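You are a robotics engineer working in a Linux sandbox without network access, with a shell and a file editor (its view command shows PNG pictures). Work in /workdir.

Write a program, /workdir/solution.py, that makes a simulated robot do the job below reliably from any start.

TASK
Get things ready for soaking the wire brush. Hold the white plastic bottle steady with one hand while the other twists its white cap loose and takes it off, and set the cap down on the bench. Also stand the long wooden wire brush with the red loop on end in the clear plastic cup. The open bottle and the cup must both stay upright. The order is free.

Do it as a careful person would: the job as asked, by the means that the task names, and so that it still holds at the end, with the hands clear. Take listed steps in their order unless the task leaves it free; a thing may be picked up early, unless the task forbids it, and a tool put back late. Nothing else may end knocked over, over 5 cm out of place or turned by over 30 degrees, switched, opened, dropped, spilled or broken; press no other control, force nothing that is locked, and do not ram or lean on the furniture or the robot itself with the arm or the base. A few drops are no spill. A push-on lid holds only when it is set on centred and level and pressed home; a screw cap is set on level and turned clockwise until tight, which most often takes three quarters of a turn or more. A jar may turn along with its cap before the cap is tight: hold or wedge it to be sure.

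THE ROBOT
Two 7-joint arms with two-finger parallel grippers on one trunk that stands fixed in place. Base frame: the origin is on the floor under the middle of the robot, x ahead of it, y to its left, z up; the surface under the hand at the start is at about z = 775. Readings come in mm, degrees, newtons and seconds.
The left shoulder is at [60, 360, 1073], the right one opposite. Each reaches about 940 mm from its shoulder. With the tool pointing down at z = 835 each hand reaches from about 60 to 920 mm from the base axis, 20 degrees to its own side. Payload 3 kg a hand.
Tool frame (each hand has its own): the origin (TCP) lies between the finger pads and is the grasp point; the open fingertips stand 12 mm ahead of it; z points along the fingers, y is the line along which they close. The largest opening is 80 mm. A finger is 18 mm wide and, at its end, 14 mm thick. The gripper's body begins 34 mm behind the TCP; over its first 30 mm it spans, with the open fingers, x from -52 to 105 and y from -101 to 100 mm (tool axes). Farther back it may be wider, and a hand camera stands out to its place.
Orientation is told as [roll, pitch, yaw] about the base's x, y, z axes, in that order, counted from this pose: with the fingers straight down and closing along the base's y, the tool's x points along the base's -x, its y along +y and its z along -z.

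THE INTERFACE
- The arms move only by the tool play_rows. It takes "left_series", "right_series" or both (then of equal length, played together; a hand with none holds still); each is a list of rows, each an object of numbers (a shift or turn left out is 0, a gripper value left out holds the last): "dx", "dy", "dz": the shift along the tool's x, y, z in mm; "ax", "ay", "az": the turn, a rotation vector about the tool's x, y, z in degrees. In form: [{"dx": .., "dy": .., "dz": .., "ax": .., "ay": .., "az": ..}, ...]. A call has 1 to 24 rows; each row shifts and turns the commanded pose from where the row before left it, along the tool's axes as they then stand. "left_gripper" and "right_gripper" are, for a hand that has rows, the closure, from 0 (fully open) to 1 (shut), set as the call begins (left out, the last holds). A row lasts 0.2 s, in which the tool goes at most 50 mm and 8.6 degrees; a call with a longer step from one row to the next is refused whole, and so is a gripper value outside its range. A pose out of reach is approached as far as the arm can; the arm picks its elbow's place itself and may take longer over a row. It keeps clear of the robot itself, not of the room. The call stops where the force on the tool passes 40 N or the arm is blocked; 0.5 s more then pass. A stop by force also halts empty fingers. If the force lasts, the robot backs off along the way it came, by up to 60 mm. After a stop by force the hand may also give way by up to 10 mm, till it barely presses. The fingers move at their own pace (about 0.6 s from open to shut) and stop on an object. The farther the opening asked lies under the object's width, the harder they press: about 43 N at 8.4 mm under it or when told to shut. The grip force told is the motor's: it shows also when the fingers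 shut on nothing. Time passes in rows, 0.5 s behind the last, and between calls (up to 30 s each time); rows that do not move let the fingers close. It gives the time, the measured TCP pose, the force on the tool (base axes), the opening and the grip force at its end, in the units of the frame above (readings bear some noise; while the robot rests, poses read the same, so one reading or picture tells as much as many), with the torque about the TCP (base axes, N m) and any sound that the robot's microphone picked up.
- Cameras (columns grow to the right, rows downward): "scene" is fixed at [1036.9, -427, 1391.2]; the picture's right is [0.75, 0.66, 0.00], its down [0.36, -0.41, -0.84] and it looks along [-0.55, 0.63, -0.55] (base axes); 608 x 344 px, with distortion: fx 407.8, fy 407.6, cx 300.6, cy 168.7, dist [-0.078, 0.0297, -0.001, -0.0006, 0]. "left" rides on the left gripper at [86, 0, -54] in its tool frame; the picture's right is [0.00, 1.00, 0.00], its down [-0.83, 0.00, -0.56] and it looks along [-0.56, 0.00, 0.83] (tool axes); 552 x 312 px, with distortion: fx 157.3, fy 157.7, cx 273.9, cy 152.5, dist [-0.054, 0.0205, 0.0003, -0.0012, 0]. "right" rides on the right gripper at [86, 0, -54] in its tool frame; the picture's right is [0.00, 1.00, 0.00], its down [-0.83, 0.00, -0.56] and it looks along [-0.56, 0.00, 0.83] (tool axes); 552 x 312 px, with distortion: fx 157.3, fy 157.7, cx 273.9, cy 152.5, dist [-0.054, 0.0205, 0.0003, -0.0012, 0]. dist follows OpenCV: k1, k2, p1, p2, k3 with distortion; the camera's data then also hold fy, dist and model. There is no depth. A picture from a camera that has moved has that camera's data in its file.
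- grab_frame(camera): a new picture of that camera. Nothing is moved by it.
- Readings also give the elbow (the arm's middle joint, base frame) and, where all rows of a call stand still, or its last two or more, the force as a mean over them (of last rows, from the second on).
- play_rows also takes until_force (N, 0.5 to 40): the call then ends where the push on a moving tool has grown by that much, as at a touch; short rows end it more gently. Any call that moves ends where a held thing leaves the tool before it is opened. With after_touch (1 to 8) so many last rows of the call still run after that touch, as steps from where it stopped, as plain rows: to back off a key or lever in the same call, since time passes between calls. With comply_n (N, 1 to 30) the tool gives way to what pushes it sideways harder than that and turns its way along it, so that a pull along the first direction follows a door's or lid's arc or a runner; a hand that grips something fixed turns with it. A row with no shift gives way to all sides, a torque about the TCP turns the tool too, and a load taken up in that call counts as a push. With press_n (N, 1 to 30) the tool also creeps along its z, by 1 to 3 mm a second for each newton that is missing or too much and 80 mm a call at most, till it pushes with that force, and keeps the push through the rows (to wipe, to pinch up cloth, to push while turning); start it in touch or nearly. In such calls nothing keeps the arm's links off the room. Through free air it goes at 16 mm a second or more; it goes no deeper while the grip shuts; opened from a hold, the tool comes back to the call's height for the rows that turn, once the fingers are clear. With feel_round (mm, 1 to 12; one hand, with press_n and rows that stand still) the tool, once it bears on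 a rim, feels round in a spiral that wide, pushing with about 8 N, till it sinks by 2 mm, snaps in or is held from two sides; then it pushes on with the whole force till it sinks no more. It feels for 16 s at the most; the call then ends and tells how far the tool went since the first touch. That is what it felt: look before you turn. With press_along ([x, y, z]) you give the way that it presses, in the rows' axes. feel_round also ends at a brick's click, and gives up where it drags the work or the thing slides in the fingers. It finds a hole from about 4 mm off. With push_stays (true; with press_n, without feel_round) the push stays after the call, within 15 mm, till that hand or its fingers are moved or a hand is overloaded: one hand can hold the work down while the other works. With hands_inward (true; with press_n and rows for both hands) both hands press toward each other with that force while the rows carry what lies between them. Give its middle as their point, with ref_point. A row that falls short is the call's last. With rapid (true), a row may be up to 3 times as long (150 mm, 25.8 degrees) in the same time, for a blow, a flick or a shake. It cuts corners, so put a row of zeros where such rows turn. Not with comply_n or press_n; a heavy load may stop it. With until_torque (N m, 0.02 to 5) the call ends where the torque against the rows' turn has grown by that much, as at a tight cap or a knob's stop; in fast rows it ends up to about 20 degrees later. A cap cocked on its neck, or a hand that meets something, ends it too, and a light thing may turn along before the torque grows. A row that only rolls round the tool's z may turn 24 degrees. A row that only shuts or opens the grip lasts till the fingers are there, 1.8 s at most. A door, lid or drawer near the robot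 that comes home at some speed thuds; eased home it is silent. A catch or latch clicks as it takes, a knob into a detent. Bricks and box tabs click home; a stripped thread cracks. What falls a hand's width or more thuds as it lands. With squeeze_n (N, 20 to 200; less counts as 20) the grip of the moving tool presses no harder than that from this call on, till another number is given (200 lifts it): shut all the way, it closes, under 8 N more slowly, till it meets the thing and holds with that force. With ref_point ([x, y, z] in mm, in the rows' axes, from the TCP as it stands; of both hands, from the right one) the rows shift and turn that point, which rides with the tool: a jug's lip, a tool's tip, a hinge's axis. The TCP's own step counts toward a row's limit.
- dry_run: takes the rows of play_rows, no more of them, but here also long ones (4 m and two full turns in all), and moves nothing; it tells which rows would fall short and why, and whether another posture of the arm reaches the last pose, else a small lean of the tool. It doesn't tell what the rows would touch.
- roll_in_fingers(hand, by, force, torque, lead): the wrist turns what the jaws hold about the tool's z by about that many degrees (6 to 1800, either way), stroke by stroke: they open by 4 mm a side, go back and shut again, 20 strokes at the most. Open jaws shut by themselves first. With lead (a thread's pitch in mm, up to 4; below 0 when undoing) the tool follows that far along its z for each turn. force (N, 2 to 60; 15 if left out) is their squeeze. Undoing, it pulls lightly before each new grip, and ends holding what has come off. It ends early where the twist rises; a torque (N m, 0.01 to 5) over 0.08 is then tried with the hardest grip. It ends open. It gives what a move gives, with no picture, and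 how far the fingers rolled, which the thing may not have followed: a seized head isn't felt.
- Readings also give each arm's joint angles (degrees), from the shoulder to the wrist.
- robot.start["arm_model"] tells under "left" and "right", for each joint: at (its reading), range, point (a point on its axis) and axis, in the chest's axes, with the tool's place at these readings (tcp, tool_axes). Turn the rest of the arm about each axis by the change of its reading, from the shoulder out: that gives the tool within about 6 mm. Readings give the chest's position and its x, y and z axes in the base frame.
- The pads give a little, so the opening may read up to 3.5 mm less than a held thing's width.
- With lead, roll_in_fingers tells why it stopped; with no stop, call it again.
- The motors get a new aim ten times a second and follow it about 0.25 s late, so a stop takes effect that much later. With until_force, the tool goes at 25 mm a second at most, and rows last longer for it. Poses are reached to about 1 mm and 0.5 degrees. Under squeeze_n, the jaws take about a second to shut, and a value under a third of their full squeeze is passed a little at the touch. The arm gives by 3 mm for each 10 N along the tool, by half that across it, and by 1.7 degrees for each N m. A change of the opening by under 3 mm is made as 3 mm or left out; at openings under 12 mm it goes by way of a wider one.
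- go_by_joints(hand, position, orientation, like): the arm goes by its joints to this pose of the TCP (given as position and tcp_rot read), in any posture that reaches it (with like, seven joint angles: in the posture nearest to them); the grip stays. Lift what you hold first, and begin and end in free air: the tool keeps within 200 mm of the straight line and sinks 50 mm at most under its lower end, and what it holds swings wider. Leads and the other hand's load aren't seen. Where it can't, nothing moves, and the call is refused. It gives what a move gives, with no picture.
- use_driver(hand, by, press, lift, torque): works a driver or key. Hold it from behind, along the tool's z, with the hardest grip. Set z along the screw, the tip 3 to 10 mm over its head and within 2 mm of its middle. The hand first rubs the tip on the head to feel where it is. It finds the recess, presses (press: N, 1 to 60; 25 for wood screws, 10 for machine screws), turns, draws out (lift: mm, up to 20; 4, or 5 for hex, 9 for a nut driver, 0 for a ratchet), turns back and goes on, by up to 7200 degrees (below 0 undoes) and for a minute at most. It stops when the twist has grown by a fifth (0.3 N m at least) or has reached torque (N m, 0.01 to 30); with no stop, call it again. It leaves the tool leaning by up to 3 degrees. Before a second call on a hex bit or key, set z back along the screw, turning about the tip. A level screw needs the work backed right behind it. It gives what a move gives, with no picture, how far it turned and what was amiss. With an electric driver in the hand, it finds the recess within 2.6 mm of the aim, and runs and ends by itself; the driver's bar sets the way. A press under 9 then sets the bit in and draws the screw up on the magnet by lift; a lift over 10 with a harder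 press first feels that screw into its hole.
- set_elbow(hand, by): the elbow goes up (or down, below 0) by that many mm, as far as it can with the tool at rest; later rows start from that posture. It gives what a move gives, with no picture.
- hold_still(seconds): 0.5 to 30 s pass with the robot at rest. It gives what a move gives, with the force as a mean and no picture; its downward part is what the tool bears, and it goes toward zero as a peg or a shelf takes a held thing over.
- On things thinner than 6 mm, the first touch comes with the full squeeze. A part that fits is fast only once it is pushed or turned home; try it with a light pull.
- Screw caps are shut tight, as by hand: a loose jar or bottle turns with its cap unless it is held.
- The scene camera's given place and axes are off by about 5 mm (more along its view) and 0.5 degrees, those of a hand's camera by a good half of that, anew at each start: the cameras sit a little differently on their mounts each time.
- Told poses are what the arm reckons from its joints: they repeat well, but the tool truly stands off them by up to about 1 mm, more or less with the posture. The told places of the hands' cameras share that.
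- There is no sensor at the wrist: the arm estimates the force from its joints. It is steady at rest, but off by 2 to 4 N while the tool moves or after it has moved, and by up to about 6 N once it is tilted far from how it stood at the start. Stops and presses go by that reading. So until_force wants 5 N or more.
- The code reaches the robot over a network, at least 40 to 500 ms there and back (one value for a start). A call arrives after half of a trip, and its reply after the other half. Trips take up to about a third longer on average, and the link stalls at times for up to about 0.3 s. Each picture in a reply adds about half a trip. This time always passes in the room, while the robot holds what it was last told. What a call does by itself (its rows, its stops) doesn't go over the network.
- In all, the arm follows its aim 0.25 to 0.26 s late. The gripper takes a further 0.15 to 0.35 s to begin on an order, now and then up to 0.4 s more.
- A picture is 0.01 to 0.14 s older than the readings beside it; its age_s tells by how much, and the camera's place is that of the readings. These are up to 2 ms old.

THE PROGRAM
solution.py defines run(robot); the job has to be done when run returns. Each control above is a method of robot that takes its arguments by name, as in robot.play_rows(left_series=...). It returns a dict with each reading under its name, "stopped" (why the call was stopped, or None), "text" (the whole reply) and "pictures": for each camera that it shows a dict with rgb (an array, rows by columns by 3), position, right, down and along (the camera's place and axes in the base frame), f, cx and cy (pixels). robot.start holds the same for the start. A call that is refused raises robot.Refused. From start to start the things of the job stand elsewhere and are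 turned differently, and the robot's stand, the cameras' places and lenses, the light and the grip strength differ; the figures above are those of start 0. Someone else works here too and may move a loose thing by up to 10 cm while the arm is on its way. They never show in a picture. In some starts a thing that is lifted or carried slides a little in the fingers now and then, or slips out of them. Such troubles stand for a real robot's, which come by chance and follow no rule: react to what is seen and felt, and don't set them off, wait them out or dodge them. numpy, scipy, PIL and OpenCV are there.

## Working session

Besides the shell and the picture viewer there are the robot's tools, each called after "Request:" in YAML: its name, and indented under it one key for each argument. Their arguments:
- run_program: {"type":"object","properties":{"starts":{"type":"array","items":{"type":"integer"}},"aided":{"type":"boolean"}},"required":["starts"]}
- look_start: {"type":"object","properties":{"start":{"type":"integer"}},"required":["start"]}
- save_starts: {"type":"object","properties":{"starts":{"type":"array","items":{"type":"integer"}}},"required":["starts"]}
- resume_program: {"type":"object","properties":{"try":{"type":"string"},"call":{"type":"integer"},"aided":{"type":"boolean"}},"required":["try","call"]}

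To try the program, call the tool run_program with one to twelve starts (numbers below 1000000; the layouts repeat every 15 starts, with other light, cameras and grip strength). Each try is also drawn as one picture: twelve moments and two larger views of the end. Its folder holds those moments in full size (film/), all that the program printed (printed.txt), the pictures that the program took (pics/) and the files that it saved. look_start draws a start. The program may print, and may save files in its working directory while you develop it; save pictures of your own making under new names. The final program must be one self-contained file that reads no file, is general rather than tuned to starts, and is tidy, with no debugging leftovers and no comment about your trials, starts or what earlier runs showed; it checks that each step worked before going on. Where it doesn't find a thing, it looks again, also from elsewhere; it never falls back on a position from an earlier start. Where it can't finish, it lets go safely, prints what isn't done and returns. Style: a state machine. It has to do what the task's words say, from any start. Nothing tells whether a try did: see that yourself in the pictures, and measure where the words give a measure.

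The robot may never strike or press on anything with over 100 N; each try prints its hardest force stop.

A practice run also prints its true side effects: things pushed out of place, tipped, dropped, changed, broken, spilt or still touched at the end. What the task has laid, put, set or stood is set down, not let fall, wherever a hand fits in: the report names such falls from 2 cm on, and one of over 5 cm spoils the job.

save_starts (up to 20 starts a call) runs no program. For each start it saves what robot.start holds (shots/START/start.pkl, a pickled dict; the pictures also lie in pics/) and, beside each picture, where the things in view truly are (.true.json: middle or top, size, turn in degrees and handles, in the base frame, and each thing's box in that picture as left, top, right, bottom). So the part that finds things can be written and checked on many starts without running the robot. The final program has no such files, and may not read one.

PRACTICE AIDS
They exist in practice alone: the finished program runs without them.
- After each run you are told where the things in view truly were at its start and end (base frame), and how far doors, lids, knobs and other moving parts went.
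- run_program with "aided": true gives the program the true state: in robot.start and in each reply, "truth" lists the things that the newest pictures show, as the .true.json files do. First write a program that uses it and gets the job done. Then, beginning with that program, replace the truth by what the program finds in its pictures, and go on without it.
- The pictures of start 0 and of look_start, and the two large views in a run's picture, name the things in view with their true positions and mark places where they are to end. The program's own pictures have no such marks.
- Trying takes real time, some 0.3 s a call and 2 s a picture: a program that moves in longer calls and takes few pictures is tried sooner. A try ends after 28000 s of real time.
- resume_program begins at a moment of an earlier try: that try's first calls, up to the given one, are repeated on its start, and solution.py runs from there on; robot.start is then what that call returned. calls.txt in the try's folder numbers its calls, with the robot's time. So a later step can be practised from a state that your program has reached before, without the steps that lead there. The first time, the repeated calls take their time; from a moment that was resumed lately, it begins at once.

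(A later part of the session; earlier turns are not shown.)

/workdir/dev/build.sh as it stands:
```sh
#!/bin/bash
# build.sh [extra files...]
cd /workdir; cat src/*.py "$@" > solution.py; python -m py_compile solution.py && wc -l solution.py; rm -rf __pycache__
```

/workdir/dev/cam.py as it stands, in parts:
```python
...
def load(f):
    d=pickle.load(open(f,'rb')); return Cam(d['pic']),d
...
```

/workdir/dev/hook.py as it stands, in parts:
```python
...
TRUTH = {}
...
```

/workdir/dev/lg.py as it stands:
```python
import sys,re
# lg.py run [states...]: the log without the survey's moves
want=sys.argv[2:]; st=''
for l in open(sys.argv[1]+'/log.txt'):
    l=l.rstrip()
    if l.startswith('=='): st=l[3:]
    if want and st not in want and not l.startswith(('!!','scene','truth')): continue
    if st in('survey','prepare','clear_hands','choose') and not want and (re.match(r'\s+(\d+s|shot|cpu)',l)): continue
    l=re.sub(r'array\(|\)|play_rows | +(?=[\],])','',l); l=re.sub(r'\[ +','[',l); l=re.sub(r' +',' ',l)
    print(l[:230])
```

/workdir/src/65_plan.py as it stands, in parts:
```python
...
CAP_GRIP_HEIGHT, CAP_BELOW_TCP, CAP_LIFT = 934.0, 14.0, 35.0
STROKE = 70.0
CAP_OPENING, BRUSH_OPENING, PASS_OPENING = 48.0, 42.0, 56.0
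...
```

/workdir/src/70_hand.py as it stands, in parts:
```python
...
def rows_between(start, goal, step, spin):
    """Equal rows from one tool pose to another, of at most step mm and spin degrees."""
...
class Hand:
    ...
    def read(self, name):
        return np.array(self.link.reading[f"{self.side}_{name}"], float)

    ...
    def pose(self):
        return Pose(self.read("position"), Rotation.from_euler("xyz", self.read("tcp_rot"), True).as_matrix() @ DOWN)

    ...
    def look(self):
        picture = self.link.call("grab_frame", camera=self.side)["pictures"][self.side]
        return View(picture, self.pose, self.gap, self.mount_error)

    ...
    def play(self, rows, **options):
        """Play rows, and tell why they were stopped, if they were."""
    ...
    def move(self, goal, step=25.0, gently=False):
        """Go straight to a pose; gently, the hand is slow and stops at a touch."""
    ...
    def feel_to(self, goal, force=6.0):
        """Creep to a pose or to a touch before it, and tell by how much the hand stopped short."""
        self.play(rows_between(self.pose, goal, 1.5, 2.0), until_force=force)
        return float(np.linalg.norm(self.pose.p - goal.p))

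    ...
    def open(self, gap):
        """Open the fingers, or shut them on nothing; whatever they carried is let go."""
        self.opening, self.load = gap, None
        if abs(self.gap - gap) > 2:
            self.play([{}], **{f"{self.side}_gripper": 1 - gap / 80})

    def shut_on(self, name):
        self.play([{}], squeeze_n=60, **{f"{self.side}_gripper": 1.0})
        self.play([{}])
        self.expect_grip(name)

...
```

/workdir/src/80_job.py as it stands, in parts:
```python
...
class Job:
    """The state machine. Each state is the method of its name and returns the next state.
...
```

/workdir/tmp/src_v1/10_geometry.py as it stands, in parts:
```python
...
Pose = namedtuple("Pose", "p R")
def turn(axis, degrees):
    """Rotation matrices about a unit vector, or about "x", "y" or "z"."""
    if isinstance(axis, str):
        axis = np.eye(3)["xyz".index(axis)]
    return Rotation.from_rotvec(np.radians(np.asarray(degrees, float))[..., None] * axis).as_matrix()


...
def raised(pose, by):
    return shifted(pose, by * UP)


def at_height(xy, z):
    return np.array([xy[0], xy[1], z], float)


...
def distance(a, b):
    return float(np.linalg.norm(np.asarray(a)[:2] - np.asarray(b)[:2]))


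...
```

```bash
cd /workdir; ls dev tmp | head -100; sed -n 40,86p runs/011_start1/calls.txt | tr '\n' ';'; grep -n "set_cap_down" -A14 runs/009_start0/log.txt | cut -c1-170 | head -40
```

```text
dev:
base.py
build.sh
cam.py
data.py
hook.py
kin.py
layouts.py
lg.py
mont.py
offline.py
p1.py
p2.py
p3.py

tmp:
65_plan_old.py
a.png
a.txt
b.png
b.txt
c1.py
dbg.py
list.py
m.png
m0.png
m12.png
m6.png
o1
o2
plan_all.py
prof.py
room.py
room_0.png
room_1.png
room_2.png
room_4.png
room_5.png
room_6.png
src_v1
t.py
t1.py
t2.py
t3.py
t4.py
t5.py
t6.py
40 69.8 s grab_frame;41 72.1 s play_rows;42 72.4 s grab_frame;43 72.9 s grab_frame;44 75.2 s play_rows;45 75.6 s grab_frame;46 76.1 s grab_frame;47 78.5 s play_rows;48 78.8 s grab_frame;49 79.3 s grab_frame;50 81.9 s play_rows;51 82.2 s grab_frame;52 82.7 s grab_frame;53 84.9 s play_rows;54 85.9 s play_rows;55 87.4 s play_rows;56 91.2 s go_by_joints;57 91.6 s dry_run;58 94.0 s play_rows;59 96.9 s play_rows;60 98.8 s play_rows;61 99.8 s play_rows;62 102.9 s play_rows;63 104.8 s play_rows;64 106.0 s play_rows;65 107.4 s play_rows;66 110.5 s play_rows;67 112.0 s play_rows;68 113.0 s play_rows;69 116.1 s play_rows;70 118.0 s play_rows;71 119.3 s play_rows;72 120.6 s play_rows;73 123.6 s play_rows;74 125.5 s play_rows;75 126.6 s play_rows;76 129.6 s play_rows;77 131.6 s play_rows;78 132.9 s play_rows;79 134.2 s play_rows;80 137.2 s play_rows;81 139.2 s play_rows;82 140.2 s play_rows;83 143.2 s play_rows;84 146.4 s play_rows;85 147.9 s play_rows;86 155.7 s play_rows;
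```

```bash
cd /workdir; cat > dev/exp.py <<'E'

# ---- experiment helpers
def setup(robot, k):
    if 'arm_model' not in robot.start:
        s = pickle.load(open(f'/workdir/shots/{k}/start.pkl', 'rb'))
        for key in ('arm_model', 'chest position', 'chest axes'): robot.start.setdefault(key, s[key])
    return Job(robot)
def rel(hand, name, note=''):
    hand.look(); t = TRUTH.get(name)
    print(f"{note:14s} tcp {hand.pose.p} gap {hand.gap} F {hand.read('grasp_force')}", t and (t['centre'], (np.array(t['centre']) - hand.pose.p) @ hand.pose.R, t.get('tilt'), t.get('yaw')))
E
cat > tmp/e1.py <<'E'
def run(robot):
    job = setup(robot, 1); hand = job.hands['right']; N='isopropyl bottle cap'
    begin = hand.pose; rise = 3*70/360
    rel(hand, N, 'start')
    for stroke in range(6):
        hand.shut_on('cap'); rel(hand, N, 'shut')
        hand.play([{"az": -STROKE / 10, "dz": -rise / 10}] * 10 + [{}]); rel(hand, N, 'turned')
        turned = hand.pose
        short = hand.feel_to(raised(turned, 18), 9); rel(hand, N, 'pulled')
        if short < 3: break
        hand.play(rows_between(hand.pose, turned, 1.5, 2.0))
        hand.open(CAP_OPENING)
        hand.move(raised(begin, min((stroke + 1) * rise, 3)))
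    hand.move(raised(turned, CAP_LIFT), step=10); rel(hand, N, 'lifted')
    hand.play([{}]*5); rel(hand, N, 'wait')
E
dev/build.sh dev/hook.py dev/exp.py tmp/e1.py
```

```text
1712 solution.py
```

Request:
resume_program:
  try: "011_start1"
  call: 59
  aided: true

```text
start 1: the program ran to its end; ended at 157 s after 42 calls; force stops 0; side effects: ipa bottle is still touched; ipa bottle/cap is still touched; picture: runs/012_start1/film.png
truly, at the start (base frame, mm): isopropyl bottle middle [376.0, -45.0, 854.0], turned -63.0 degrees; brass brush middle [845.0, 7.0, 786.0], turned -79.0 degrees; rinse cup middle [538.0, 32.0, 830.0], turned 26.0 degrees; filament dryer lid middle [520.0, -240.0, 888.0], turned to -0.0 degrees (shut 0.0, open 100.0); isopropyl bottle cap middle [376.0, -45.0, 928.0], turned -63.0 degrees; filament dryer heat dial middle [673.0, -275.0, 824.0], turned to 0.0 degrees (shut 0.0, open 120.0); filament dryer middle [535.0, -240.0, 808.0], turned 90.0 degrees; filament dryer power switch middle [680.0, -334.0, 822.0], turned to -0.0 degrees (shut 0.0, open 44.0); grey filament spool middle [422.0, 314.0, 808.0], turned -10.0 degrees; filament dryer start button middle [668.0, -142.0, 819.0], slid to -0.0 (shut 0.0, open 4.0); red filament spool middle [623.0, 326.0, 808.0], turned -12.0 degrees; flush cutters handle middle [726.0, 152.0, 780.0], turned to -0.0 degrees (shut 0.0, open 19.0); untrimmed phone stand middle [770.0, -320.0, 815.0], turned 90.0 degrees; spent desiccant canister middle [740.0, -100.0, 801.0], turned 70.0 degrees; filament dryer plug middle [340.0, -140.0, 830.0], turned -6.0 degrees; flush cutters handle middle [755.0, 133.0, 780.0], turned to -0.0 degrees (shut 0.0, open 19.0)
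truly, at the end (base frame, mm): isopropyl bottle middle [376.0, -48.0, 859.0], turned -64.0 degrees; brass brush middle [845.0, 7.0, 786.0], turned -79.0 degrees; rinse cup middle [538.0, 32.0, 830.0], turned 26.0 degrees; isopropyl bottle cap middle [378.0, -48.0, 972.0], turned -144.0 degrees; filament dryer plug middle [340.0, -140.0, 830.0], turned -6.0 degrees; filament dryer lid middle [520.0, -240.0, 888.0], turned to -0.0 degrees (shut 0.0, open 100.0); filament dryer cord middle [340.0, -287.0, 790.0]; filament dryer middle [535.0, -240.0, 808.0], turned 90.0 degrees; filament dryer start button middle [668.0, -142.0, 819.0], slid to -0.0 (shut 0.0, open 4.0); grey filament spool middle [422.0, 314.0, 808.0], turned -10.0 degrees; spent desiccant canister middle [740.0, -100.0, 801.0], turned 70.0 degrees; filament dryer heat dial middle [673.0, -275.0, 824.0], turned to 0.0 degrees (shut 0.0, open 120.0); flush cutters handle middle [726.0, 152.0, 780.0], turned to -0.0 degrees (shut 0.0, open 19.0); spent desiccant canister middle [790.0, -100.0, 801.0], turned 70.0 degrees; filament dryer power switch middle [680.0, -334.0, 822.0], turned to -0.0 degrees (shut 0.0, open 44.0); flush cutters handle middle [755.0, 133.0, 780.0], turned to -0.0 degrees (shut 0.0, open 19.0)
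truly, parts that move: filament dryer lid turns from 0 (shut) to 100 (open) degrees: -0 at the start, -0 to -0 on the way, -0 at the end; filament dryer heat dial turns from 0 (shut) to 120 (open) degrees: 0 at the start, 0 to 0 on the way, 0 at the end; filament dryer power switch turns from 0 (shut) to 44 (open) degrees: -0 at the start, -0 to -0 on the way, -0 at the end; filament dryer start button slides from 0 (shut) to 4 (open) mm: -0 at the start, -0 to -0 on the way, -0 at the end; flush cutters handle turns from 0 (shut) to 19 (open) degrees: -0 at the start, -0 to -0 on the way, -0 at the end; flush cutters handle turns from 0 (shut) to 19 (open) degrees: -0 at the start, -0 to -0 on the way, -0 at the end; winder take up turntable turns from 0 (shut) to 360 (open) degrees: -0 at the start, -0 to -0 on the way, -0 at the end; spool winder crank turns from 0 (shut) to 360 (open) degrees: -0 at the start, -0 to -0 on the way, -0 at the end
start          tcp [376.9 -47.  933.9] gap 48.0 F 0.1 ([376.0, -45.0, 928.0], array([-1.4,  1.6,  5.9]), 0, -63.0)
shut           tcp [376.  -46.7 934.2] gap 32.5 F 30.2 ([377.0, -45.0, 929.0], array([-2. , -0.2,  5.2]), 0, -63.0)
turned         tcp [376.6 -47.1 935.1] gap 32.5 F 29.8 ([376.0, -46.0, 929.0], array([-1.2, -0.4,  6.1]), 0, 7.0)
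pulled         tcp [377.  -47.3 936.4] gap 32.5 F 30.2 ([376.0, -46.0, 931.0], array([-1.6, -0.2,  5.4]), 0, 7.0)
shut           tcp [376.5 -46.7 935.6] gap 32.8 F 29.3 ([377.0, -47.0, 931.0], array([ 0.1, -0.6,  4.6]), 1, 7.0)
turned         tcp [376.8 -46.8 936.3] gap 32.8 F 30.1 ([377.0, -47.0, 931.0], array([0.3, 0. , 5.3]), 1, 77.0)
pulled         tcp [376.9 -47.1 938.3] gap 32.8 F 30.2 ([377.0, -47.0, 933.0], array([ 0. , -0.2,  5.3]), 1, 77.0)
shut           tcp [377.3 -47.3 935.8] gap 33.0 F 30.2 ([377.0, -48.0, 933.0], array([ 0.8, -0.1,  2.8]), 1, 76.0)
turned         tcp [376.7 -47.3 936.5] gap 33.0 F 29.7 ([377.0, -47.0, 934.0], array([ 0. , -0.4,  2.5]), 1, 146.0)
pulled         tcp [376.7 -47.6 938.5] gap 33.0 F 30.5 ([377.0, -48.0, 936.0], array([0.5, 0.1, 2.5]), 1, 146.0)
shut           tcp [377.1 -47.2 936. ] gap 32.8 F 30.4 ([377.0, -48.0, 936.0], array([ 0.8, -0.2, -0. ]), 0, 146.0)
turned         tcp [376.6 -47.3 936.9] gap 32.8 F 29.8 ([378.0, -48.0, 936.0], array([ 1.5, -0.5,  0.9]), 0, -144.0)
pulled         tcp [377.2 -47.2 954.2] gap 32.8 F 29.7 ([378.0, -48.0, 954.0], array([1.1, 0. , 0.2]), 0, -144.0)
lifted         tcp [376.8 -46.9 972.2] gap 32.8 F 29.9 ([378.0, -48.0, 972.0], array([ 1.6, -0.1,  0.2]), 0, -144.0)
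wait           tcp [376.8 -47.  972.1] gap 32.8 F 30.2 ([378.0, -48.0, 972.0], array([ 1.6, -0.1,  0.1]), 0, -144.0)
```

```bash
cd /workdir; cat > tmp/e1.py <<'E'
def run(robot):
    job = setup(robot, 1); hand = job.hands['right']; N='isopropyl bottle cap'
    print('holder', job.hands['left'].pose.p)
    down = Pose(np.array([800,-220,789.]), hand.pose.R)
    rel(hand, N, 'start')
    hand.feel_to(raised(down, -4)); rel(hand, N, 'down')
    hand.open(CAP_OPENING); rel(hand, N, 'open')
    hand.play([{}]*5); rel(hand, N, 'wait')
    hand.move(raised(down, 10), step=5); rel(hand, N, 'up10')
    hand.move(raised(down, -1), step=5); rel(hand, N, 'down')
    hand.play([{}], squeeze_n=20, right_gripper=1.0); hand.play([{}]); rel(hand, N, 'shut20')
    hand.open(38); rel(hand, N, 'open38')
    hand.open(CAP_OPENING); rel(hand, N, 'open')
    hand.move(raised(down, 10), step=5); rel(hand, N, 'up10')
E
dev/build.sh dev/hook.py dev/exp.py tmp/e1.py; grep -n "left \[" runs/011_start1/log.txt | sed -n 18,34p | cut -c1-130
```

```text
1711 solution.py
87:   86s play_rows left [375.1 -37.6 867.4] F=[ 1.3 -1.9  3. ] gap=73.1  
167:   213s play_rows left [376.2 -41.5 873.3] F=[ 2.  -1.   3.3] gap=80.0  
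168:   215s play_rows left [370.4  -7.6 868.6] F=[ 1.5 -2.5  4.5] gap=80.0  
169:   218s play_rows left [360.7  40.8 922.3] F=[ 2.5 -1.7  2.7] gap=80.0  
170:   222s play_rows left [ 361.5   41.3 1101.1] F=[-1.5 -0.4  2.2] gap=80.0  
171:   227s go_by_joints left [ 399.7  480.6 1180.7] F=[-0.4  1.7  0.8] gap=80.0  
174:   230s play_rows left [ 378.2  109.5 1088.5] F=[ 0.3 -1.1  0.2] gap=80.0  
175:   232s play_rows left [ 380.3  110.2 1090.2] F=[0.5 1.  0.3] gap=80.0  
177:   234s play_rows left [ 560.5  110.  1089.8] F=[0.4 1.  1.6] gap=80.0  
179:   237s play_rows left [ 724.8  115.2 1090.9] F=[0.7 0.8 2.2] gap=80.0  
181:   241s go_by_joints left [ 399.7  480.3 1179.9] F=[0.3 1.1 3. ] gap=80.0  
196:   266s play_rows left [ 300.3   10.2 1130.8] F=[0.3 2.6 0.6] gap=80.0  
198:   269s play_rows left [ 471.2   11.4 1130.4] F=[1.3 0.6 2. ] gap=80.0  
199:   270s play_rows left [ 469.5   10.1 1129.4] F=[-0.7  0.8  1. ] gap=80.0  
201:   273s play_rows left [ 649.8    9.7 1129.8] F=[-0.3 -1.1  0.9] gap=80.0  
203:   277s go_by_joints left [ 399.9  480.5 1180.2] F=[2.  0.5 0.6] gap=80.0  
219:   306s play_rows left [ 339.6  260.6 1109.2] F=[0.7 2.6 1.5] gap=80.0  
```

Request:
resume_program:
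  try: "011_start1"
  call: 100
  aided: true

```text
start 1: the program ran to its end; ended at 198 s after 20 calls; force stops 0; side effects: ipa bottle is still touched; ipa bottle/cap is still touched; picture: runs/013_start1/film.png
truly, at the start (base frame, mm): isopropyl bottle middle [376.0, -45.0, 854.0], turned -63.0 degrees; brass brush middle [845.0, 7.0, 786.0], turned -79.0 degrees; rinse cup middle [538.0, 32.0, 830.0], turned 26.0 degrees; filament dryer lid middle [520.0, -240.0, 888.0], turned to -0.0 degrees (shut 0.0, open 100.0); isopropyl bottle cap middle [376.0, -45.0, 928.0], turned -63.0 degrees; filament dryer heat dial middle [673.0, -275.0, 824.0], turned to 0.0 degrees (shut 0.0, open 120.0); filament dryer middle [535.0, -240.0, 808.0], turned 90.0 degrees; filament dryer power switch middle [680.0, -334.0, 822.0], turned to -0.0 degrees (shut 0.0, open 44.0); grey filament spool middle [422.0, 314.0, 808.0], turned -10.0 degrees; filament dryer start button middle [668.0, -142.0, 819.0], slid to -0.0 (shut 0.0, open 4.0); red filament spool middle [623.0, 326.0, 808.0], turned -12.0 degrees; flush cutters handle middle [726.0, 152.0, 780.0], turned to -0.0 degrees (shut 0.0, open 19.0); untrimmed phone stand middle [770.0, -320.0, 815.0], turned 90.0 degrees; spent desiccant canister middle [740.0, -100.0, 801.0], turned 70.0 degrees; filament dryer plug middle [340.0, -140.0, 830.0], turned -6.0 degrees; flush cutters handle middle [755.0, 133.0, 780.0], turned to -0.0 degrees (shut 0.0, open 19.0)
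truly, at the end (base frame, mm): isopropyl bottle middle [377.0, -49.0, 860.0], turned -64.0 degrees; rinse cup middle [538.0, 32.0, 830.0], turned 26.0 degrees; isopropyl bottle cap middle [793.0, -224.0, 800.0], turned -175.0 degrees; untrimmed phone stand middle [770.0, -320.0, 815.0], turned 90.0 degrees; spent desiccant canister middle [790.0, -100.0, 801.0], turned 70.0 degrees; spent desiccant canister middle [740.0, -100.0, 801.0], turned 70.0 degrees; filament dryer heat dial middle [673.0, -275.0, 824.0], turned to 0.0 degrees (shut 0.0, open 120.0); filament dryer power switch middle [680.0, -334.0, 822.0], turned to -0.0 degrees (shut 0.0, open 44.0); filament dryer lid middle [520.0, -240.0, 888.0], turned to -0.0 degrees (shut 0.0, open 100.0); filament dryer middle [535.0, -240.0, 808.0], turned 90.0 degrees; flush cutters handle middle [755.0, 133.0, 780.0], turned to -0.0 degrees (shut 0.0, open 19.0); grey filament spool middle [422.0, 314.0, 808.0], turned -10.0 degrees; flush cutters handle middle [726.0, 152.0, 780.0], turned to -0.0 degrees (shut 0.0, open 19.0); flush cutters middle [768.0, 186.0, 780.0], turned 57.0 degrees; flush cutters middle [739.0, 205.0, 780.0], turned 57.0 degrees; red filament spool middle [623.0, 326.0, 808.0], turned -12.0 degrees
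truly, parts that move: filament dryer lid turns from 0 (shut) to 100 (open) degrees: -0 at the start, -0 to -0 on the way, -0 at the end; filament dryer heat dial turns from 0 (shut) to 120 (open) degrees: 0 at the start, 0 to 0 on the way, 0 at the end; filament dryer power switch turns from 0 (shut) to 44 (open) degrees: -0 at the start, -0 to -0 on the way, -0 at the end; filament dryer start button slides from 0 (shut) to 4 (open) mm: -0 at the start, -0 to -0 on the way, -0 at the end; flush cutters handle turns from 0 (shut) to 19 (open) degrees: -0 at the start, -0 to -0 on the way, -0 at the end; flush cutters handle turns from 0 (shut) to 19 (open) degrees: -0 at the start, -0 to -0 on the way, -0 at the end
holder [376.4 -41.6 873.3]
start          tcp [ 799.9 -219.8  799.3] gap 32.6 F 29.4 ([800.0, -221.0, 799.0], array([1.2, 0.2, 0.3]), 2, -175.0)
down           tcp [ 800.3 -220.5  787.8] gap 32.6 F 30.1 ([801.0, -222.0, 788.0], array([ 1.6, -0.3, -0.2]), 1, -175.0)
open           tcp [ 800.3 -220.6  787.8] gap 47.6 F 0.2 ([794.0, -224.0, 789.0], array([ 1.7,  7. , -1.2]), 4, -175.0)
wait           tcp [ 800.3 -220.6  787.8] gap 47.6 F 0.1 ([794.0, -224.0, 789.0], array([ 1.7,  7. , -1.2]), 4, -175.0)
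up10           tcp [ 800.4 -219.5  798.7] gap 47.6 F 0.1 ([794.0, -223.0, 800.0], array([ 1.7,  7.1, -1.3]), 4, -175.0)
down           tcp [ 799.5 -219.8  787.9] gap 47.6 F 0.1 ([793.0, -223.0, 789.0], array([ 1.4,  7.1, -1.1]), 4, -175.0)
shut20         tcp [ 799.6 -219.9  787.9] gap 32.9 F 17.8 ([800.0, -221.0, 789.0], array([ 1.2, -0.1, -1.1]), 3, -175.0)
open38         tcp [ 799.6 -219.9  787.8] gap 37.9 F 0.1 ([798.0, -222.0, 789.0], array([ 1.6,  2.1, -1.2]), 4, -175.0)
open           tcp [ 799.6 -219.9  787.8] gap 47.9 F 0.1 ([793.0, -223.0, 789.0], array([ 1.3,  7.2, -1.2]), 4, -175.0)
up10           tcp [ 799.5 -220.2  799.1] gap 47.9 F 0.0 ([793.0, -223.0, 800.0], array([ 1. ,  7. , -0.9]), 4, -175.0)
```

```bash
cd /workdir; cat > tmp/e1.py <<'E'
def run(robot):
    job = setup(robot, 1); hand = job.hands['right']; N='isopropyl bottle cap'
    down = Pose(np.array([800,-220,789.]), hand.pose.R)
    hand.feel_to(raised(down, -4))
    hand.open(CAP_OPENING); rel(hand, N, 'open')
    def stuck(): return TRUTH[N]['centre'][2] > 785
    # 1 a snap of the fingers
    hand.open(80); rel(hand, N, 'open80'); hand.open(CAP_OPENING)
    if stuck():
        hand.move(raised(down, 6), step=5)
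        for i in range(2):
            hand.play([{'dx': 12}, {}, {'dx': -12}, {}, {'az': 20}, {}, {'az': -20}, {}], rapid=True); rel(hand, N, 'shake')
    for pitch in (25, 33, 40):
        if stuck():
            tilt = Pose(down.p + [0, 0, 6], down.R @ turn('y', pitch))
            hand.move(tilt, step=8); rel(hand, N, f'tilt{pitch}')
            hand.feel_to(raised(tilt, -12)); rel(hand, N, 'pressed')
            hand.move(raised(down, 6), step=8); rel(hand, N, 'back')
    if stuck(): return
    rng = np.random.default_rng(0); bad = Counter()
    for i in range(48):
        depth = (4.5, 6, 7.5, 9)[i % 4]
        c = np.array(TRUTH[N]['centre'])
        take = Pose(at_height(c, 783 + depth) + np.r_[rng.normal(0, 1, 2), 0], turn('z', rng.uniform(-25, 25)) @ down.R)
        hand.move(take, step=8); hand.shut_on('cap')
        hand.play([{'dz': -5}, {'dz': -5, 'az': 8}, {'az': -8}, {}])
        hand.feel_to(raised(take, -3)); hand.open(CAP_OPENING)
        hand.play([{'dz': -5}, {'dz': -5}, {}]); hand.look()
        if stuck():
            bad[depth] += 1; rel(hand, N, f'stuck {depth}')
            hand.feel_to(raised(down, -4)); hand.play([{'dz': -5}, {'dz': -5}, {}]); rel(hand, N, 'after wipe')
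            if stuck(): break
    print(bad, TRUTH[N]['centre'], TRUTH[N]['tilt'])
E
dev/build.sh dev/hook.py dev/exp.py tmp/e1.py
```

```text
1730 solution.py
```

Request:
resume_program:
  try: "011_start1"
  call: 100
  aided: true

```text
start 1: the program crashed; ended at 220 s after 26 calls; force stops 0; side effects: ipa bottle is still touched; ipa bottle/cap is still touched; picture: runs/014_start1/film.png
truly, at the start (base frame, mm): isopropyl bottle middle [376.0, -45.0, 854.0], turned -63.0 degrees; brass brush middle [845.0, 7.0, 786.0], turned -79.0 degrees; rinse cup middle [538.0, 32.0, 830.0], turned 26.0 degrees; filament dryer lid middle [520.0, -240.0, 888.0], turned to -0.0 degrees (shut 0.0, open 100.0); isopropyl bottle cap middle [376.0, -45.0, 928.0], turned -63.0 degrees; filament dryer heat dial middle [673.0, -275.0, 824.0], turned to 0.0 degrees (shut 0.0, open 120.0); filament dryer middle [535.0, -240.0, 808.0], turned 90.0 degrees; filament dryer power switch middle [680.0, -334.0, 822.0], turned to -0.0 degrees (shut 0.0, open 44.0); grey filament spool middle [422.0, 314.0, 808.0], turned -10.0 degrees; filament dryer start button middle [668.0, -142.0, 819.0], slid to -0.0 (shut 0.0, open 4.0); red filament spool middle [623.0, 326.0, 808.0], turned -12.0 degrees; flush cutters handle middle [726.0, 152.0, 780.0], turned to -0.0 degrees (shut 0.0, open 19.0); untrimmed phone stand middle [770.0, -320.0, 815.0], turned 90.0 degrees; spent desiccant canister middle [740.0, -100.0, 801.0], turned 70.0 degrees; filament dryer plug middle [340.0, -140.0, 830.0], turned -6.0 degrees; flush cutters handle middle [755.0, 133.0, 780.0], turned to -0.0 degrees (shut 0.0, open 19.0)
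truly, at the end (base frame, mm): isopropyl bottle middle [377.0, -49.0, 859.0], turned -64.0 degrees; brass brush middle [845.0, 7.0, 786.0], turned -79.0 degrees; rinse cup middle [538.0, 32.0, 830.0], turned 26.0 degrees; isopropyl bottle cap middle [795.0, -224.0, 803.0], turned -172.0 degrees; untrimmed phone stand middle [770.0, -320.0, 815.0], turned 90.0 degrees; spent desiccant canister middle [740.0, -100.0, 801.0], turned 70.0 degrees; filament dryer heat dial middle [673.0, -275.0, 824.0], turned to 0.0 degrees (shut 0.0, open 120.0); filament dryer power switch middle [680.0, -334.0, 822.0], turned to -0.0 degrees (shut 0.0, open 44.0); filament dryer lid middle [520.0, -240.0, 888.0], turned to -0.0 degrees (shut 0.0, open 100.0); filament dryer middle [534.0, -240.0, 808.0], turned 90.0 degrees; purple filament spool middle [735.0, -505.0, 808.0], turned 0.0 degrees; flush cutters handle middle [755.0, 133.0, 780.0], turned to -0.0 degrees (shut 0.0, open 19.0); grey filament spool middle [422.0, 314.0, 808.0], turned -10.0 degrees; flush cutters handle middle [726.0, 152.0, 780.0], turned to -0.0 degrees (shut 0.0, open 19.0); flush cutters middle [768.0, 186.0, 780.0], turned 57.0 degrees; flush cutters middle [739.0, 205.0, 780.0], turned 57.0 degrees
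truly, parts that move: filament dryer lid turns from 0 (shut) to 100 (open) degrees: -0 at the start, -0 to -0 on the way, -0 at the end; filament dryer heat dial turns from 0 (shut) to 120 (open) degrees: 0 at the start, 0 to 0 on the way, 0 at the end; filament dryer power switch turns from 0 (shut) to 44 (open) degrees: -0 at the start, -0 to -0 on the way, -0 at the end; filament dryer start button slides from 0 (shut) to 4 (open) mm: -0 at the start, -0 to -0 on the way, -0 at the end; flush cutters handle turns from 0 (shut) to 19 (open) degrees: -0 at the start, -0 to -0 on the way, -0 at the end; flush cutters handle turns from 0 (shut) to 19 (open) degrees: -0 at the start, -0 to -0 on the way, -0 at the end
open           tcp [ 800.2 -220.3  787.8] gap 47.6 F 0.1 ([793.0, -223.0, 789.0], array([ 0.7,  7.6, -1.2]), 4, -175.0)
open80         tcp [ 800.2 -220.3  787.8] gap 79.6 F 0.0 ([778.0, -227.0, 789.0], array([ 0.7, 23.2, -1.3]), 4, -175.0)
shake          tcp [ 799.8 -219.7  794.7] gap 47.6 F 0.0 ([793.0, -223.0, 796.0], array([ 1.4,  7.4, -1.3]), 4, -175.0)
shake          tcp [ 799.6 -219.4  795.3] gap 47.6 F 0.1 ([793.0, -223.0, 796.0], array([ 1.8,  7.3, -0.7]), 4, -175.0)
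tilt25         tcp [ 800.2 -220.8  794.8] gap 47.6 F 0.1 ([793.0, -223.0, 796.0], array([ 0.8,  7.5, -1. ]), 26, -172.0)
pressed        tcp [ 800.6 -219.9  790. ] gap 47.6 F 0.1 ([794.0, -223.0, 792.0], array([ 2. ,  7.2, -1.3]), 26, -172.0)
back           tcp [ 799.  -220.5  795.1] gap 47.6 F 0.0 ([792.0, -224.0, 796.0], array([ 1.6,  7.7, -0.9]), 4, -175.0)
tilt33         tcp [ 801.2 -222.2  797.9] gap 47.6 F 0.0 ([794.0, -224.0, 799.0], array([ 0.5,  7.4, -1. ]), 34, -172.0)
pressed        tcp [ 802.6 -220.3  798. ] gap 47.6 F 0.1 ([795.0, -222.0, 799.0], array([ 0.3,  7.8, -1.1]), 34, -172.0)
back           tcp [ 799.7 -219.9  795.2] gap 47.6 F 0.0 ([793.0, -223.0, 796.0], array([ 1.3,  7.3, -0.8]), 3, -175.0)
Traceback (most recent call last):
  File "solution.py", line 1713, in run
    hand.move(tilt, step=8); rel(hand, N, f'tilt{pitch}')
    ~~~~~~~~~^^^^^^^^^^^^^^
  File "solution.py", line 1147, in move
    raise Setback(f"the {self.side} hand was {stopped}")
<run_path>.Setback: the right hand was stopped in row 18 (right hand): the arm was blocked (forearm on something outside); the commanded pose is now the measured one
```

```bash
cd /workdir; python dev/lg.py runs/011_start4 set_cap_down | grep -v "round\|shot\|scene\|truth" | tail -8; grep -n "" runs/011_start4/calls.txt | awk '$2>240 && $2<300' | tr '\n' ';'
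```

```text
 264s right [719.9 20.7 885.1] F=[1.5 -0.9 -1.] gap=32.5 G
 266s right [720. 20.1 857.] F=[-0.8 -1.1 -0.9] gap=32.5 G
 269s right [720.1 20.5 828.2] F=[1. 0.1 -0.9] gap=32.5 G
 272s right [720. 20. 798.6] F=[2.4 1.7 0.5] gap=32.5 G
 276s right [719.8 19.7 787.5] F=[-0.4 -1. 1.2] gap=32.5 G stopped in row 10 (right hand: the force on the tool change
 277s right [719.8 19.8 787.5] F=[-0.2 -0.1 1.8] gap=47.4
 cpu 0.7
!! go_by_joints was refused: it found no way there; nothing moved
124:124 240.8 s play_rows;125:125 242.2 s play_rows;126:126 243.2 s play_rows;127:127 246.2 s play_rows;128:128 249.5 s play_rows;129:129 250.9 s play_rows;130:130 256.0 s play_rows;131:131 258.2 s play_rows;132:132 258.5 s grab_frame;133:133 260.9 s play_rows;134:134 261.3 s grab_frame;135:135 263.7 s play_rows;136:136 264.0 s grab_frame;137:137 266.5 s play_rows;138:138 266.8 s grab_frame;139:139 269.2 s play_rows;140:140 269.6 s grab_frame;141:141 272.0 s play_rows;142:142 272.3 s grab_frame;143:143 275.6 s play_rows;144:144 277.0 s play_rows;145:145 281.8 s play_rows;146:146 286.3 s play_rows;147:147 291.9 s play_rows;148:148 293.2 s play_rows;149:149 296.8 s play_rows;150:150 299.9 s go_by_joints;
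```

```bash
cd /workdir; cat > tmp/e1.py <<'E'
def run(robot):
    job = setup(robot, 4); hand = job.hands['right']; N='isopropyl bottle cap'
    down = hand.pose
    rel(hand, N, 'open')
    def stuck(): return TRUTH[N]['centre'][2] > 785
    rng = np.random.default_rng(0); bad = Counter()
    for i in range(60):
        depth = (4.6, 6, 7.5)[i % 3]
        c = np.array(TRUTH[N]['centre'])
        take = Pose(at_height(c, 783 + depth) + np.r_[rng.normal(0, 1, 2), 0], turn('z', rng.uniform(-12, 12)) @ down.R)
        if distance(take.p, down.p) > 12: print('drifted'); break
        hand.play(rows_between(hand.pose, take, 6, 4) + [{}]); hand.play([{}, {}, {}, {'dz': -5}, {'dz': -5, 'az': 8}, {'az': -8}, {}, {'dz': 6}, {}], squeeze_n=60, right_gripper=1.0) if 0 else hand.shut_on('cap')
        hand.play([{'dz': -5}, {'dz': -3, 'az': 8}, {'az': -8, 'dz': 3}, {}])
        hand.feel_to(raised(take, -3)); hand.open(CAP_OPENING)
        hand.play([{'dz': -5}, {'dz': -5}, {}]); hand.look()
        if stuck():
            bad[depth] += 1; rel(hand, N, f'stuck {depth}')
            hand.feel_to(raised(down, -4)); hand.play([{'dz': -5}, {'dz': -5}, {}]); rel(hand, N, 'after wipe')
            if stuck(): break
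    print(i, bad, TRUTH[N]['centre'], TRUTH[N]['tilt'])
E
dev/build.sh dev/hook.py dev/exp.py tmp/e1.py
```

```text
1717 solution.py
```

Request:
resume_program:
  try: "011_start4"
  call: 144
  aided: true

```text
start 4: the program ran to its end; ended at 535 s after 177 calls; force stops 1, the hardest at 40 N; side effects: ipa bottle was pushed out of place; ipa bottle is still touched; picture: runs/015_start4/film.png
truly, at the start (base frame, mm): isopropyl bottle middle [652.0, -35.0, 854.0], turned 150.0 degrees; brass brush middle [896.0, 56.0, 786.0], turned -86.0 degrees; rinse cup middle [635.0, 102.0, 830.0], turned -75.0 degrees; grey filament spool middle [522.0, 314.0, 808.0], turned -10.0 degrees; isopropyl bottle cap middle [652.0, -35.0, 928.0], turned 150.0 degrees; filament dryer lid middle [620.0, -240.0, 888.0], turned to -0.0 degrees (shut 0.0, open 100.0); filament dryer plug middle [440.0, -140.0, 830.0], turned -6.0 degrees; red filament spool middle [723.0, 326.0, 808.0], turned -12.0 degrees; silver filament spool middle [530.0, 516.0, 808.0], turned -57.0 degrees; filament dryer middle [635.0, -240.0, 808.0], turned 90.0 degrees; filament dryer cord middle [440.0, -287.0, 790.0]; orange filament spool middle [733.0, 527.0, 808.0], turned -71.0 degrees; flush cutters handle middle [826.0, 152.0, 780.0], turned to -0.0 degrees (shut 0.0, open 19.0)
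truly, at the end (base frame, mm): isopropyl bottle middle [560.0, -3.0, 855.0], turned 150.0 degrees; brass brush middle [896.0, 56.0, 786.0], turned -86.0 degrees; rinse cup middle [635.0, 102.0, 830.0], turned -75.0 degrees; isopropyl bottle cap middle [728.0, 9.0, 783.0], turned 40.0 degrees; spent desiccant canister middle [840.0, -100.0, 801.0], turned 70.0 degrees; filament dryer start button middle [768.0, -142.0, 819.0], slid to -0.0 (shut 0.0, open 4.0); flush cutters handle middle [826.0, 152.0, 780.0], turned to -0.0 degrees (shut 0.0, open 19.0); flush cutters handle middle [855.0, 133.0, 780.0], turned to -0.0 degrees (shut 0.0, open 19.0); filament dryer plug middle [440.0, -140.0, 830.0], turned -6.0 degrees; spent desiccant canister middle [890.0, -100.0, 801.0], turned 70.0 degrees; flush cutters middle [839.0, 205.0, 780.0], turned 57.0 degrees; flush cutters middle [868.0, 186.0, 780.0], turned 57.0 degrees; filament dryer lid middle [620.0, -240.0, 888.0], turned to -0.0 degrees (shut 0.0, open 100.0); filament dryer middle [635.0, -240.0, 808.0], turned 90.0 degrees; filament dryer heat dial middle [773.0, -275.0, 824.0], turned to 0.0 degrees (shut 0.0, open 120.0); red filament spool middle [723.0, 326.0, 808.0], turned -12.0 degrees
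truly, parts that move: filament dryer lid turns from 0 (shut) to 100 (open) degrees: -0 at the start, -0 to -0 on the way, -0 at the end; flush cutters handle turns from 0 (shut) to 19 (open) degrees: -0 at the start, -0 to -0 on the way, -0 at the end; winder take up turntable turns from 0 (shut) to 360 (open) degrees: -0 at the start, -0 to -0 on the way, -0 at the end; flush cutters handle turns from 0 (shut) to 19 (open) degrees: -0 at the start, -0 to -0 on the way, -0 at the end; filament dryer start button slides from 0 (shut) to 4 (open) mm: -0 at the start, -0 to -0 on the way, -0 at the end; flush cutters handle turns from 0 (shut) to 19 (open) degrees: -0 at the start, -0 to -0 on the way, -0 at the end; filament dryer heat dial turns from 0 (shut) to 120 (open) degrees: 0 at the start, 0 to 0 on the way, 0 at the end; filament dryer power switch turns from 0 (shut) to 44 (open) degrees: -0 at the start, -0 to -0 on the way, -0 at the end
open           tcp [719.7  19.8 787.3] gap 47.4 F 0.0 ([721.0, 19.0, 783.0], array([1.4, 0.6, 4.3]), 0, 39.0)
drifted
22 Counter() [728.0, 9.0, 783.0] 0
```

```bash
cd /workdir; python dev/lg.py runs/011_start2 push_brush take_brush | grep -v "round \|shot" | cut -c1-210 | head -90
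```

```text
scene [557.8 -118.2 775.] [618. 28.8 775.] None ([846.2, -132.9, 775.], 2 False
truth [557.0, -117.0, 854.0] [618.0, 29.0, 830.0] [557.0, -117.0, 928.0] [847.0, -133.0, 786.0]
scene [557.2 -84.5 775.] [618. 28.8 775.] None ([846.3, -133.1, 775.], 2 False
truth [557.0, -84.0, 854.0] [618.0, 29.0, 830.0] [557.0, -84.0, 928.0] [847.0, -133.0, 786.0]
scene [558. -84.8 775.] [618. 28.5 775.] [720.5 -45.2 775.] ([846.9, -133.1, 775.], 2 False
truth [558.0, -84.0, 854.0] [618.0, 29.0, 830.0] [720.0, -45.0, 783.0] [847.0, -133.0, 786.0]
== push_brush
 route right merit 31 [[788.1, -171., 1100.], [788.1, -171., 894.4], [788.1, -171., 794.4], [779.8, -92.6, 794.4]] yaw 63 q [40.8 65.2 -27.5 64.3 9.5 54.4 -39.2]
 343s right [399.5 -480. 1180.] F=[-0.4 -0.7 0.5] gap=0.0
 346s go_by_joints right [788.2 -172.4 1100.3] F=[0.2 -0.9 1.4] gap=0.0
 352s left [741.3 197.2 1090.9] F=[-1. -1.7 0.9] gap=79.4
 354s right [788.2 -171.3 982.7] F=[0. 0. 2.1] gap=0.0
 357s right [788.5 -171.5 952.8] F=[0.1 -0.3 2.1] gap=0.0 G
 361s right [787.7 -170.6 923.9] F=[-0.4 -0.2 1.6] gap=0.0 G
 364s right [788.9 -170.5 894.2] F=[-0.4 -0.4 2.3] gap=0.0 G
 fit_brush [846.8 -133.2 775.] score 0.79 centre [846.8 -133.2 786.] truth [847.0, -133.0, 786.0] turn [0. 0. 0.1] tipshift [-0.1 0.1 0.]
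 368s right [788.9 -171.1 869.] F=[0.5 -0.4 1.9] gap=0.0 G
 370s right [788.2 -171.1 844.5] F=[-0.2 1.2 3.] gap=0.0 G
 374s right [788.3 -171. 819.3] F=[-1.8 -0.1 2.2] gap=0.0 G
 fit_brush [846.6 -133.6 775.] score 0.68 centre [846.6 -133.6 786.] truth [847.0, -133.0, 786.0] turn [0. 0. -0.1] tipshift [-0.2 -0.5 0.]
 377s right [787.5 -171.3 794.3] F=[-1.1 -0.6 2.2] gap=0.0 G
 380s right [786.1 -131. 795.6] F=[1.1 1.6 1.2] gap=0.0 G stopped in row 4 (right hand: the force on the tool changed
!! the right hand was stopped in row 4 (right hand: the force on the tool changed by as much as was asked; the commanded pose now lies on the row's line, as far along as the tool got
 cpu 2.1
scene [557.8 -84.8 775.] [617.8 28.5 775.] [720.2 -45.2 775.] ([849.6, -111.6, 775.], -13 False
truth [558.0, -84.0, 854.0] [618.0, 29.0, 830.0] [720.0, -45.0, 783.0] [849.0, -111.0, 786.0]
== take_brush
 route left merit 16 [[692.9, -49.8, 1180.], [768.5, -98.7, 891.4], [768.5, -98.7, 791.4]] yaw 162 q [31.9 71.2 3.1 51.7 -12.6 38.4 -156.8]
 434s left [400.1 480.3 1179.8] F=[0.4 -1.5 2.3] gap=41.6
 439s go_by_joints left [693.2 -49.5 1180.6] F=[0. -1.5 0.1] gap=41.6
 443s right [748.2 -414.6 1089.6] F=[-0.1 1. 0.1] gap=80.0
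 446s left [748.8 -86.1 970.2] F=[-0.4 -0.5 2.7] gap=41.6
 449s left [754.1 -89. 944.1] F=[0.1 -1.2 2.6] gap=41.6 G
 452s left [761.6 -94.3 917.4] F=[-0.1 -1.4 1.7] gap=41.6 G
 455s left [768.4 -98.9 891.9] F=[-1.1 -1.4 1.7] gap=41.6 G
 fit_brush [848.5 -109.2 775.] score 0.84 centre [848.5 -109.2 786.] truth [849.0, -111.0, 786.0] turn [0. 0. 0.4] tipshift [-1. 3.1 0.]
 459s left [768.4 -98.4 866.3] F=[-1.2 -1.2 1.3] gap=41.6 G
 462s left [767.7 -97.3 841.7] F=[-0.1 -1.2 2.6] gap=41.6 G
 465s left [770.3 -100. 831.] F=[-1.4 -2. 1.2] gap=41.6 G
 466s left [770.5 -100.8 831.9] F=[-1.4 -1.8 1.4] gap=41.6 G stopped in row 1 (left hand: the arm was blocked (forearm o
!! the left hand was stopped in row 1 (left hand: the arm was blocked (forearm on something outside; the commanded pose is now the measured one
 cpu 1.5
scene [557.8 -84.8 775.] [618. 28.8 775.] [720.2 -45.2 775.] ([849.2, -111.6, 775.], -13 False
truth [558.0, -84.0, 854.0] [618.0, 29.0, 830.0] [720.0, -45.0, 783.0] [849.0, -111.0, 786.0]
== take_brush
 route right merit 22 [[709.3, -126., 1180.], [779.9, -100.5, 889.6], [779.9, -100.5, 789.6]] yaw 167 q [20.7 58.9 -0.8 69.5 -2. 48.2 -145.6]
 524s right [399.6 -480. 1180.3] F=[-1. -0.8 2.3] gap=41.9
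 528s go_by_joints right [709.6 -125.6 1179.8] F=[-1. -0.7 1.8] gap=41.9
 532s left [666.7 144.9 1090.3] F=[0.3 -1.1 1.] gap=79.4
 535s right [758.1 -108.8 976.6] F=[-0.5 -1.4 1.2] gap=41.9
 538s right [765.8 -105.6 947.6] F=[-0.9 0.3 1.2] gap=41.9 G
 542s right [773.2 -103.6 919.2] F=[-0.6 0.3 1.7] gap=41.9 G
 545s right [779. -100.4 888.8] F=[-0.1 -0.2 1.2] gap=41.9 G
 fit_brush [849.9 -110.7 775.] score 0.85 centre [849.9 -110.7 786.] truth [849.0, -111.0, 786.0] turn [0. 0. 0.] tipshift [0.8 0.9 0.]
 548s right [779.9 -100.2 864.6] F=[0.2 0.5 2.8] gap=41.9 G
 551s right [780.3 -99.8 838.8] F=[0.6 0.5 1.] gap=41.9 G
 554s right [780. -99. 814.6] F=[-0.6 -0.2 1.2] gap=41.9 G
 fit_brush [850.3 -110.2 775.] score 0.90 centre [850.3 -110.2 786.] truth [849.0, -111.0, 786.0] turn [0. 0. 0.4] tipshift [0.5 1.3 0.]
 557s right [781.4 -99.6 809.7] F=[-1. 1.1 0.6] gap=41.9 G
 560s right [781.3 -99.6 789.4] F=[0. -0.2 2.1] gap=41.9 G
 fit_brush [850.4 -109.9 775.] score 0.87 centre [850.4 -109.9 786.] truth [849.0, -111.0, 786.0] turn [0. 0. -0.] tipshift [0.2 0.2 0.]
 q [19.1 59.2 1.7 69.1 -5. 48.2 -145.]
 563s right [781.4 -99.8 790.3] F=[-0.1 -0.5 1.4] gap=26.2
 564s right [781.4 -99.8 790.3] F=[0. -0.5 1.5] gap=26.2
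 567s right [779.2 -100.9 888.3] F=[-0.7 1.1 -1.] gap=26.2
 fit_brush [847.6 -110.7 870.7] score 0.89 centre [847.8 -110.9 881.7] truth [847.0, -113.0, 884.0] turn [0.7 1.7 -0.2] tipshift [-0.6 0.7 -6.5]
 573s left [399.4 479.7 1180.4] F=[0.7 -1.9 2.] gap=79.4
 578s right [726. -121.4 1113.6] F=[-0.6 0.5 -0.6] gap=26.2
 581s right [710. -128.1 1179.2] F=[-0.6 -0.7 0.6] gap=26.2
 582s right [709.6 -125.6 1179.7] F=[0.2 -0.7 1.2] gap=26.2
 cpu 2.3
scene [557.8 -84.5 775.] [617.8 28.2 775.] [720.2 -45. 775.] None True
truth [558.0, -84.0, 854.0] [618.0, 29.0, 830.0] [720.0, -45.0, 783.0] [624.0, 47.0, 877.0]
```

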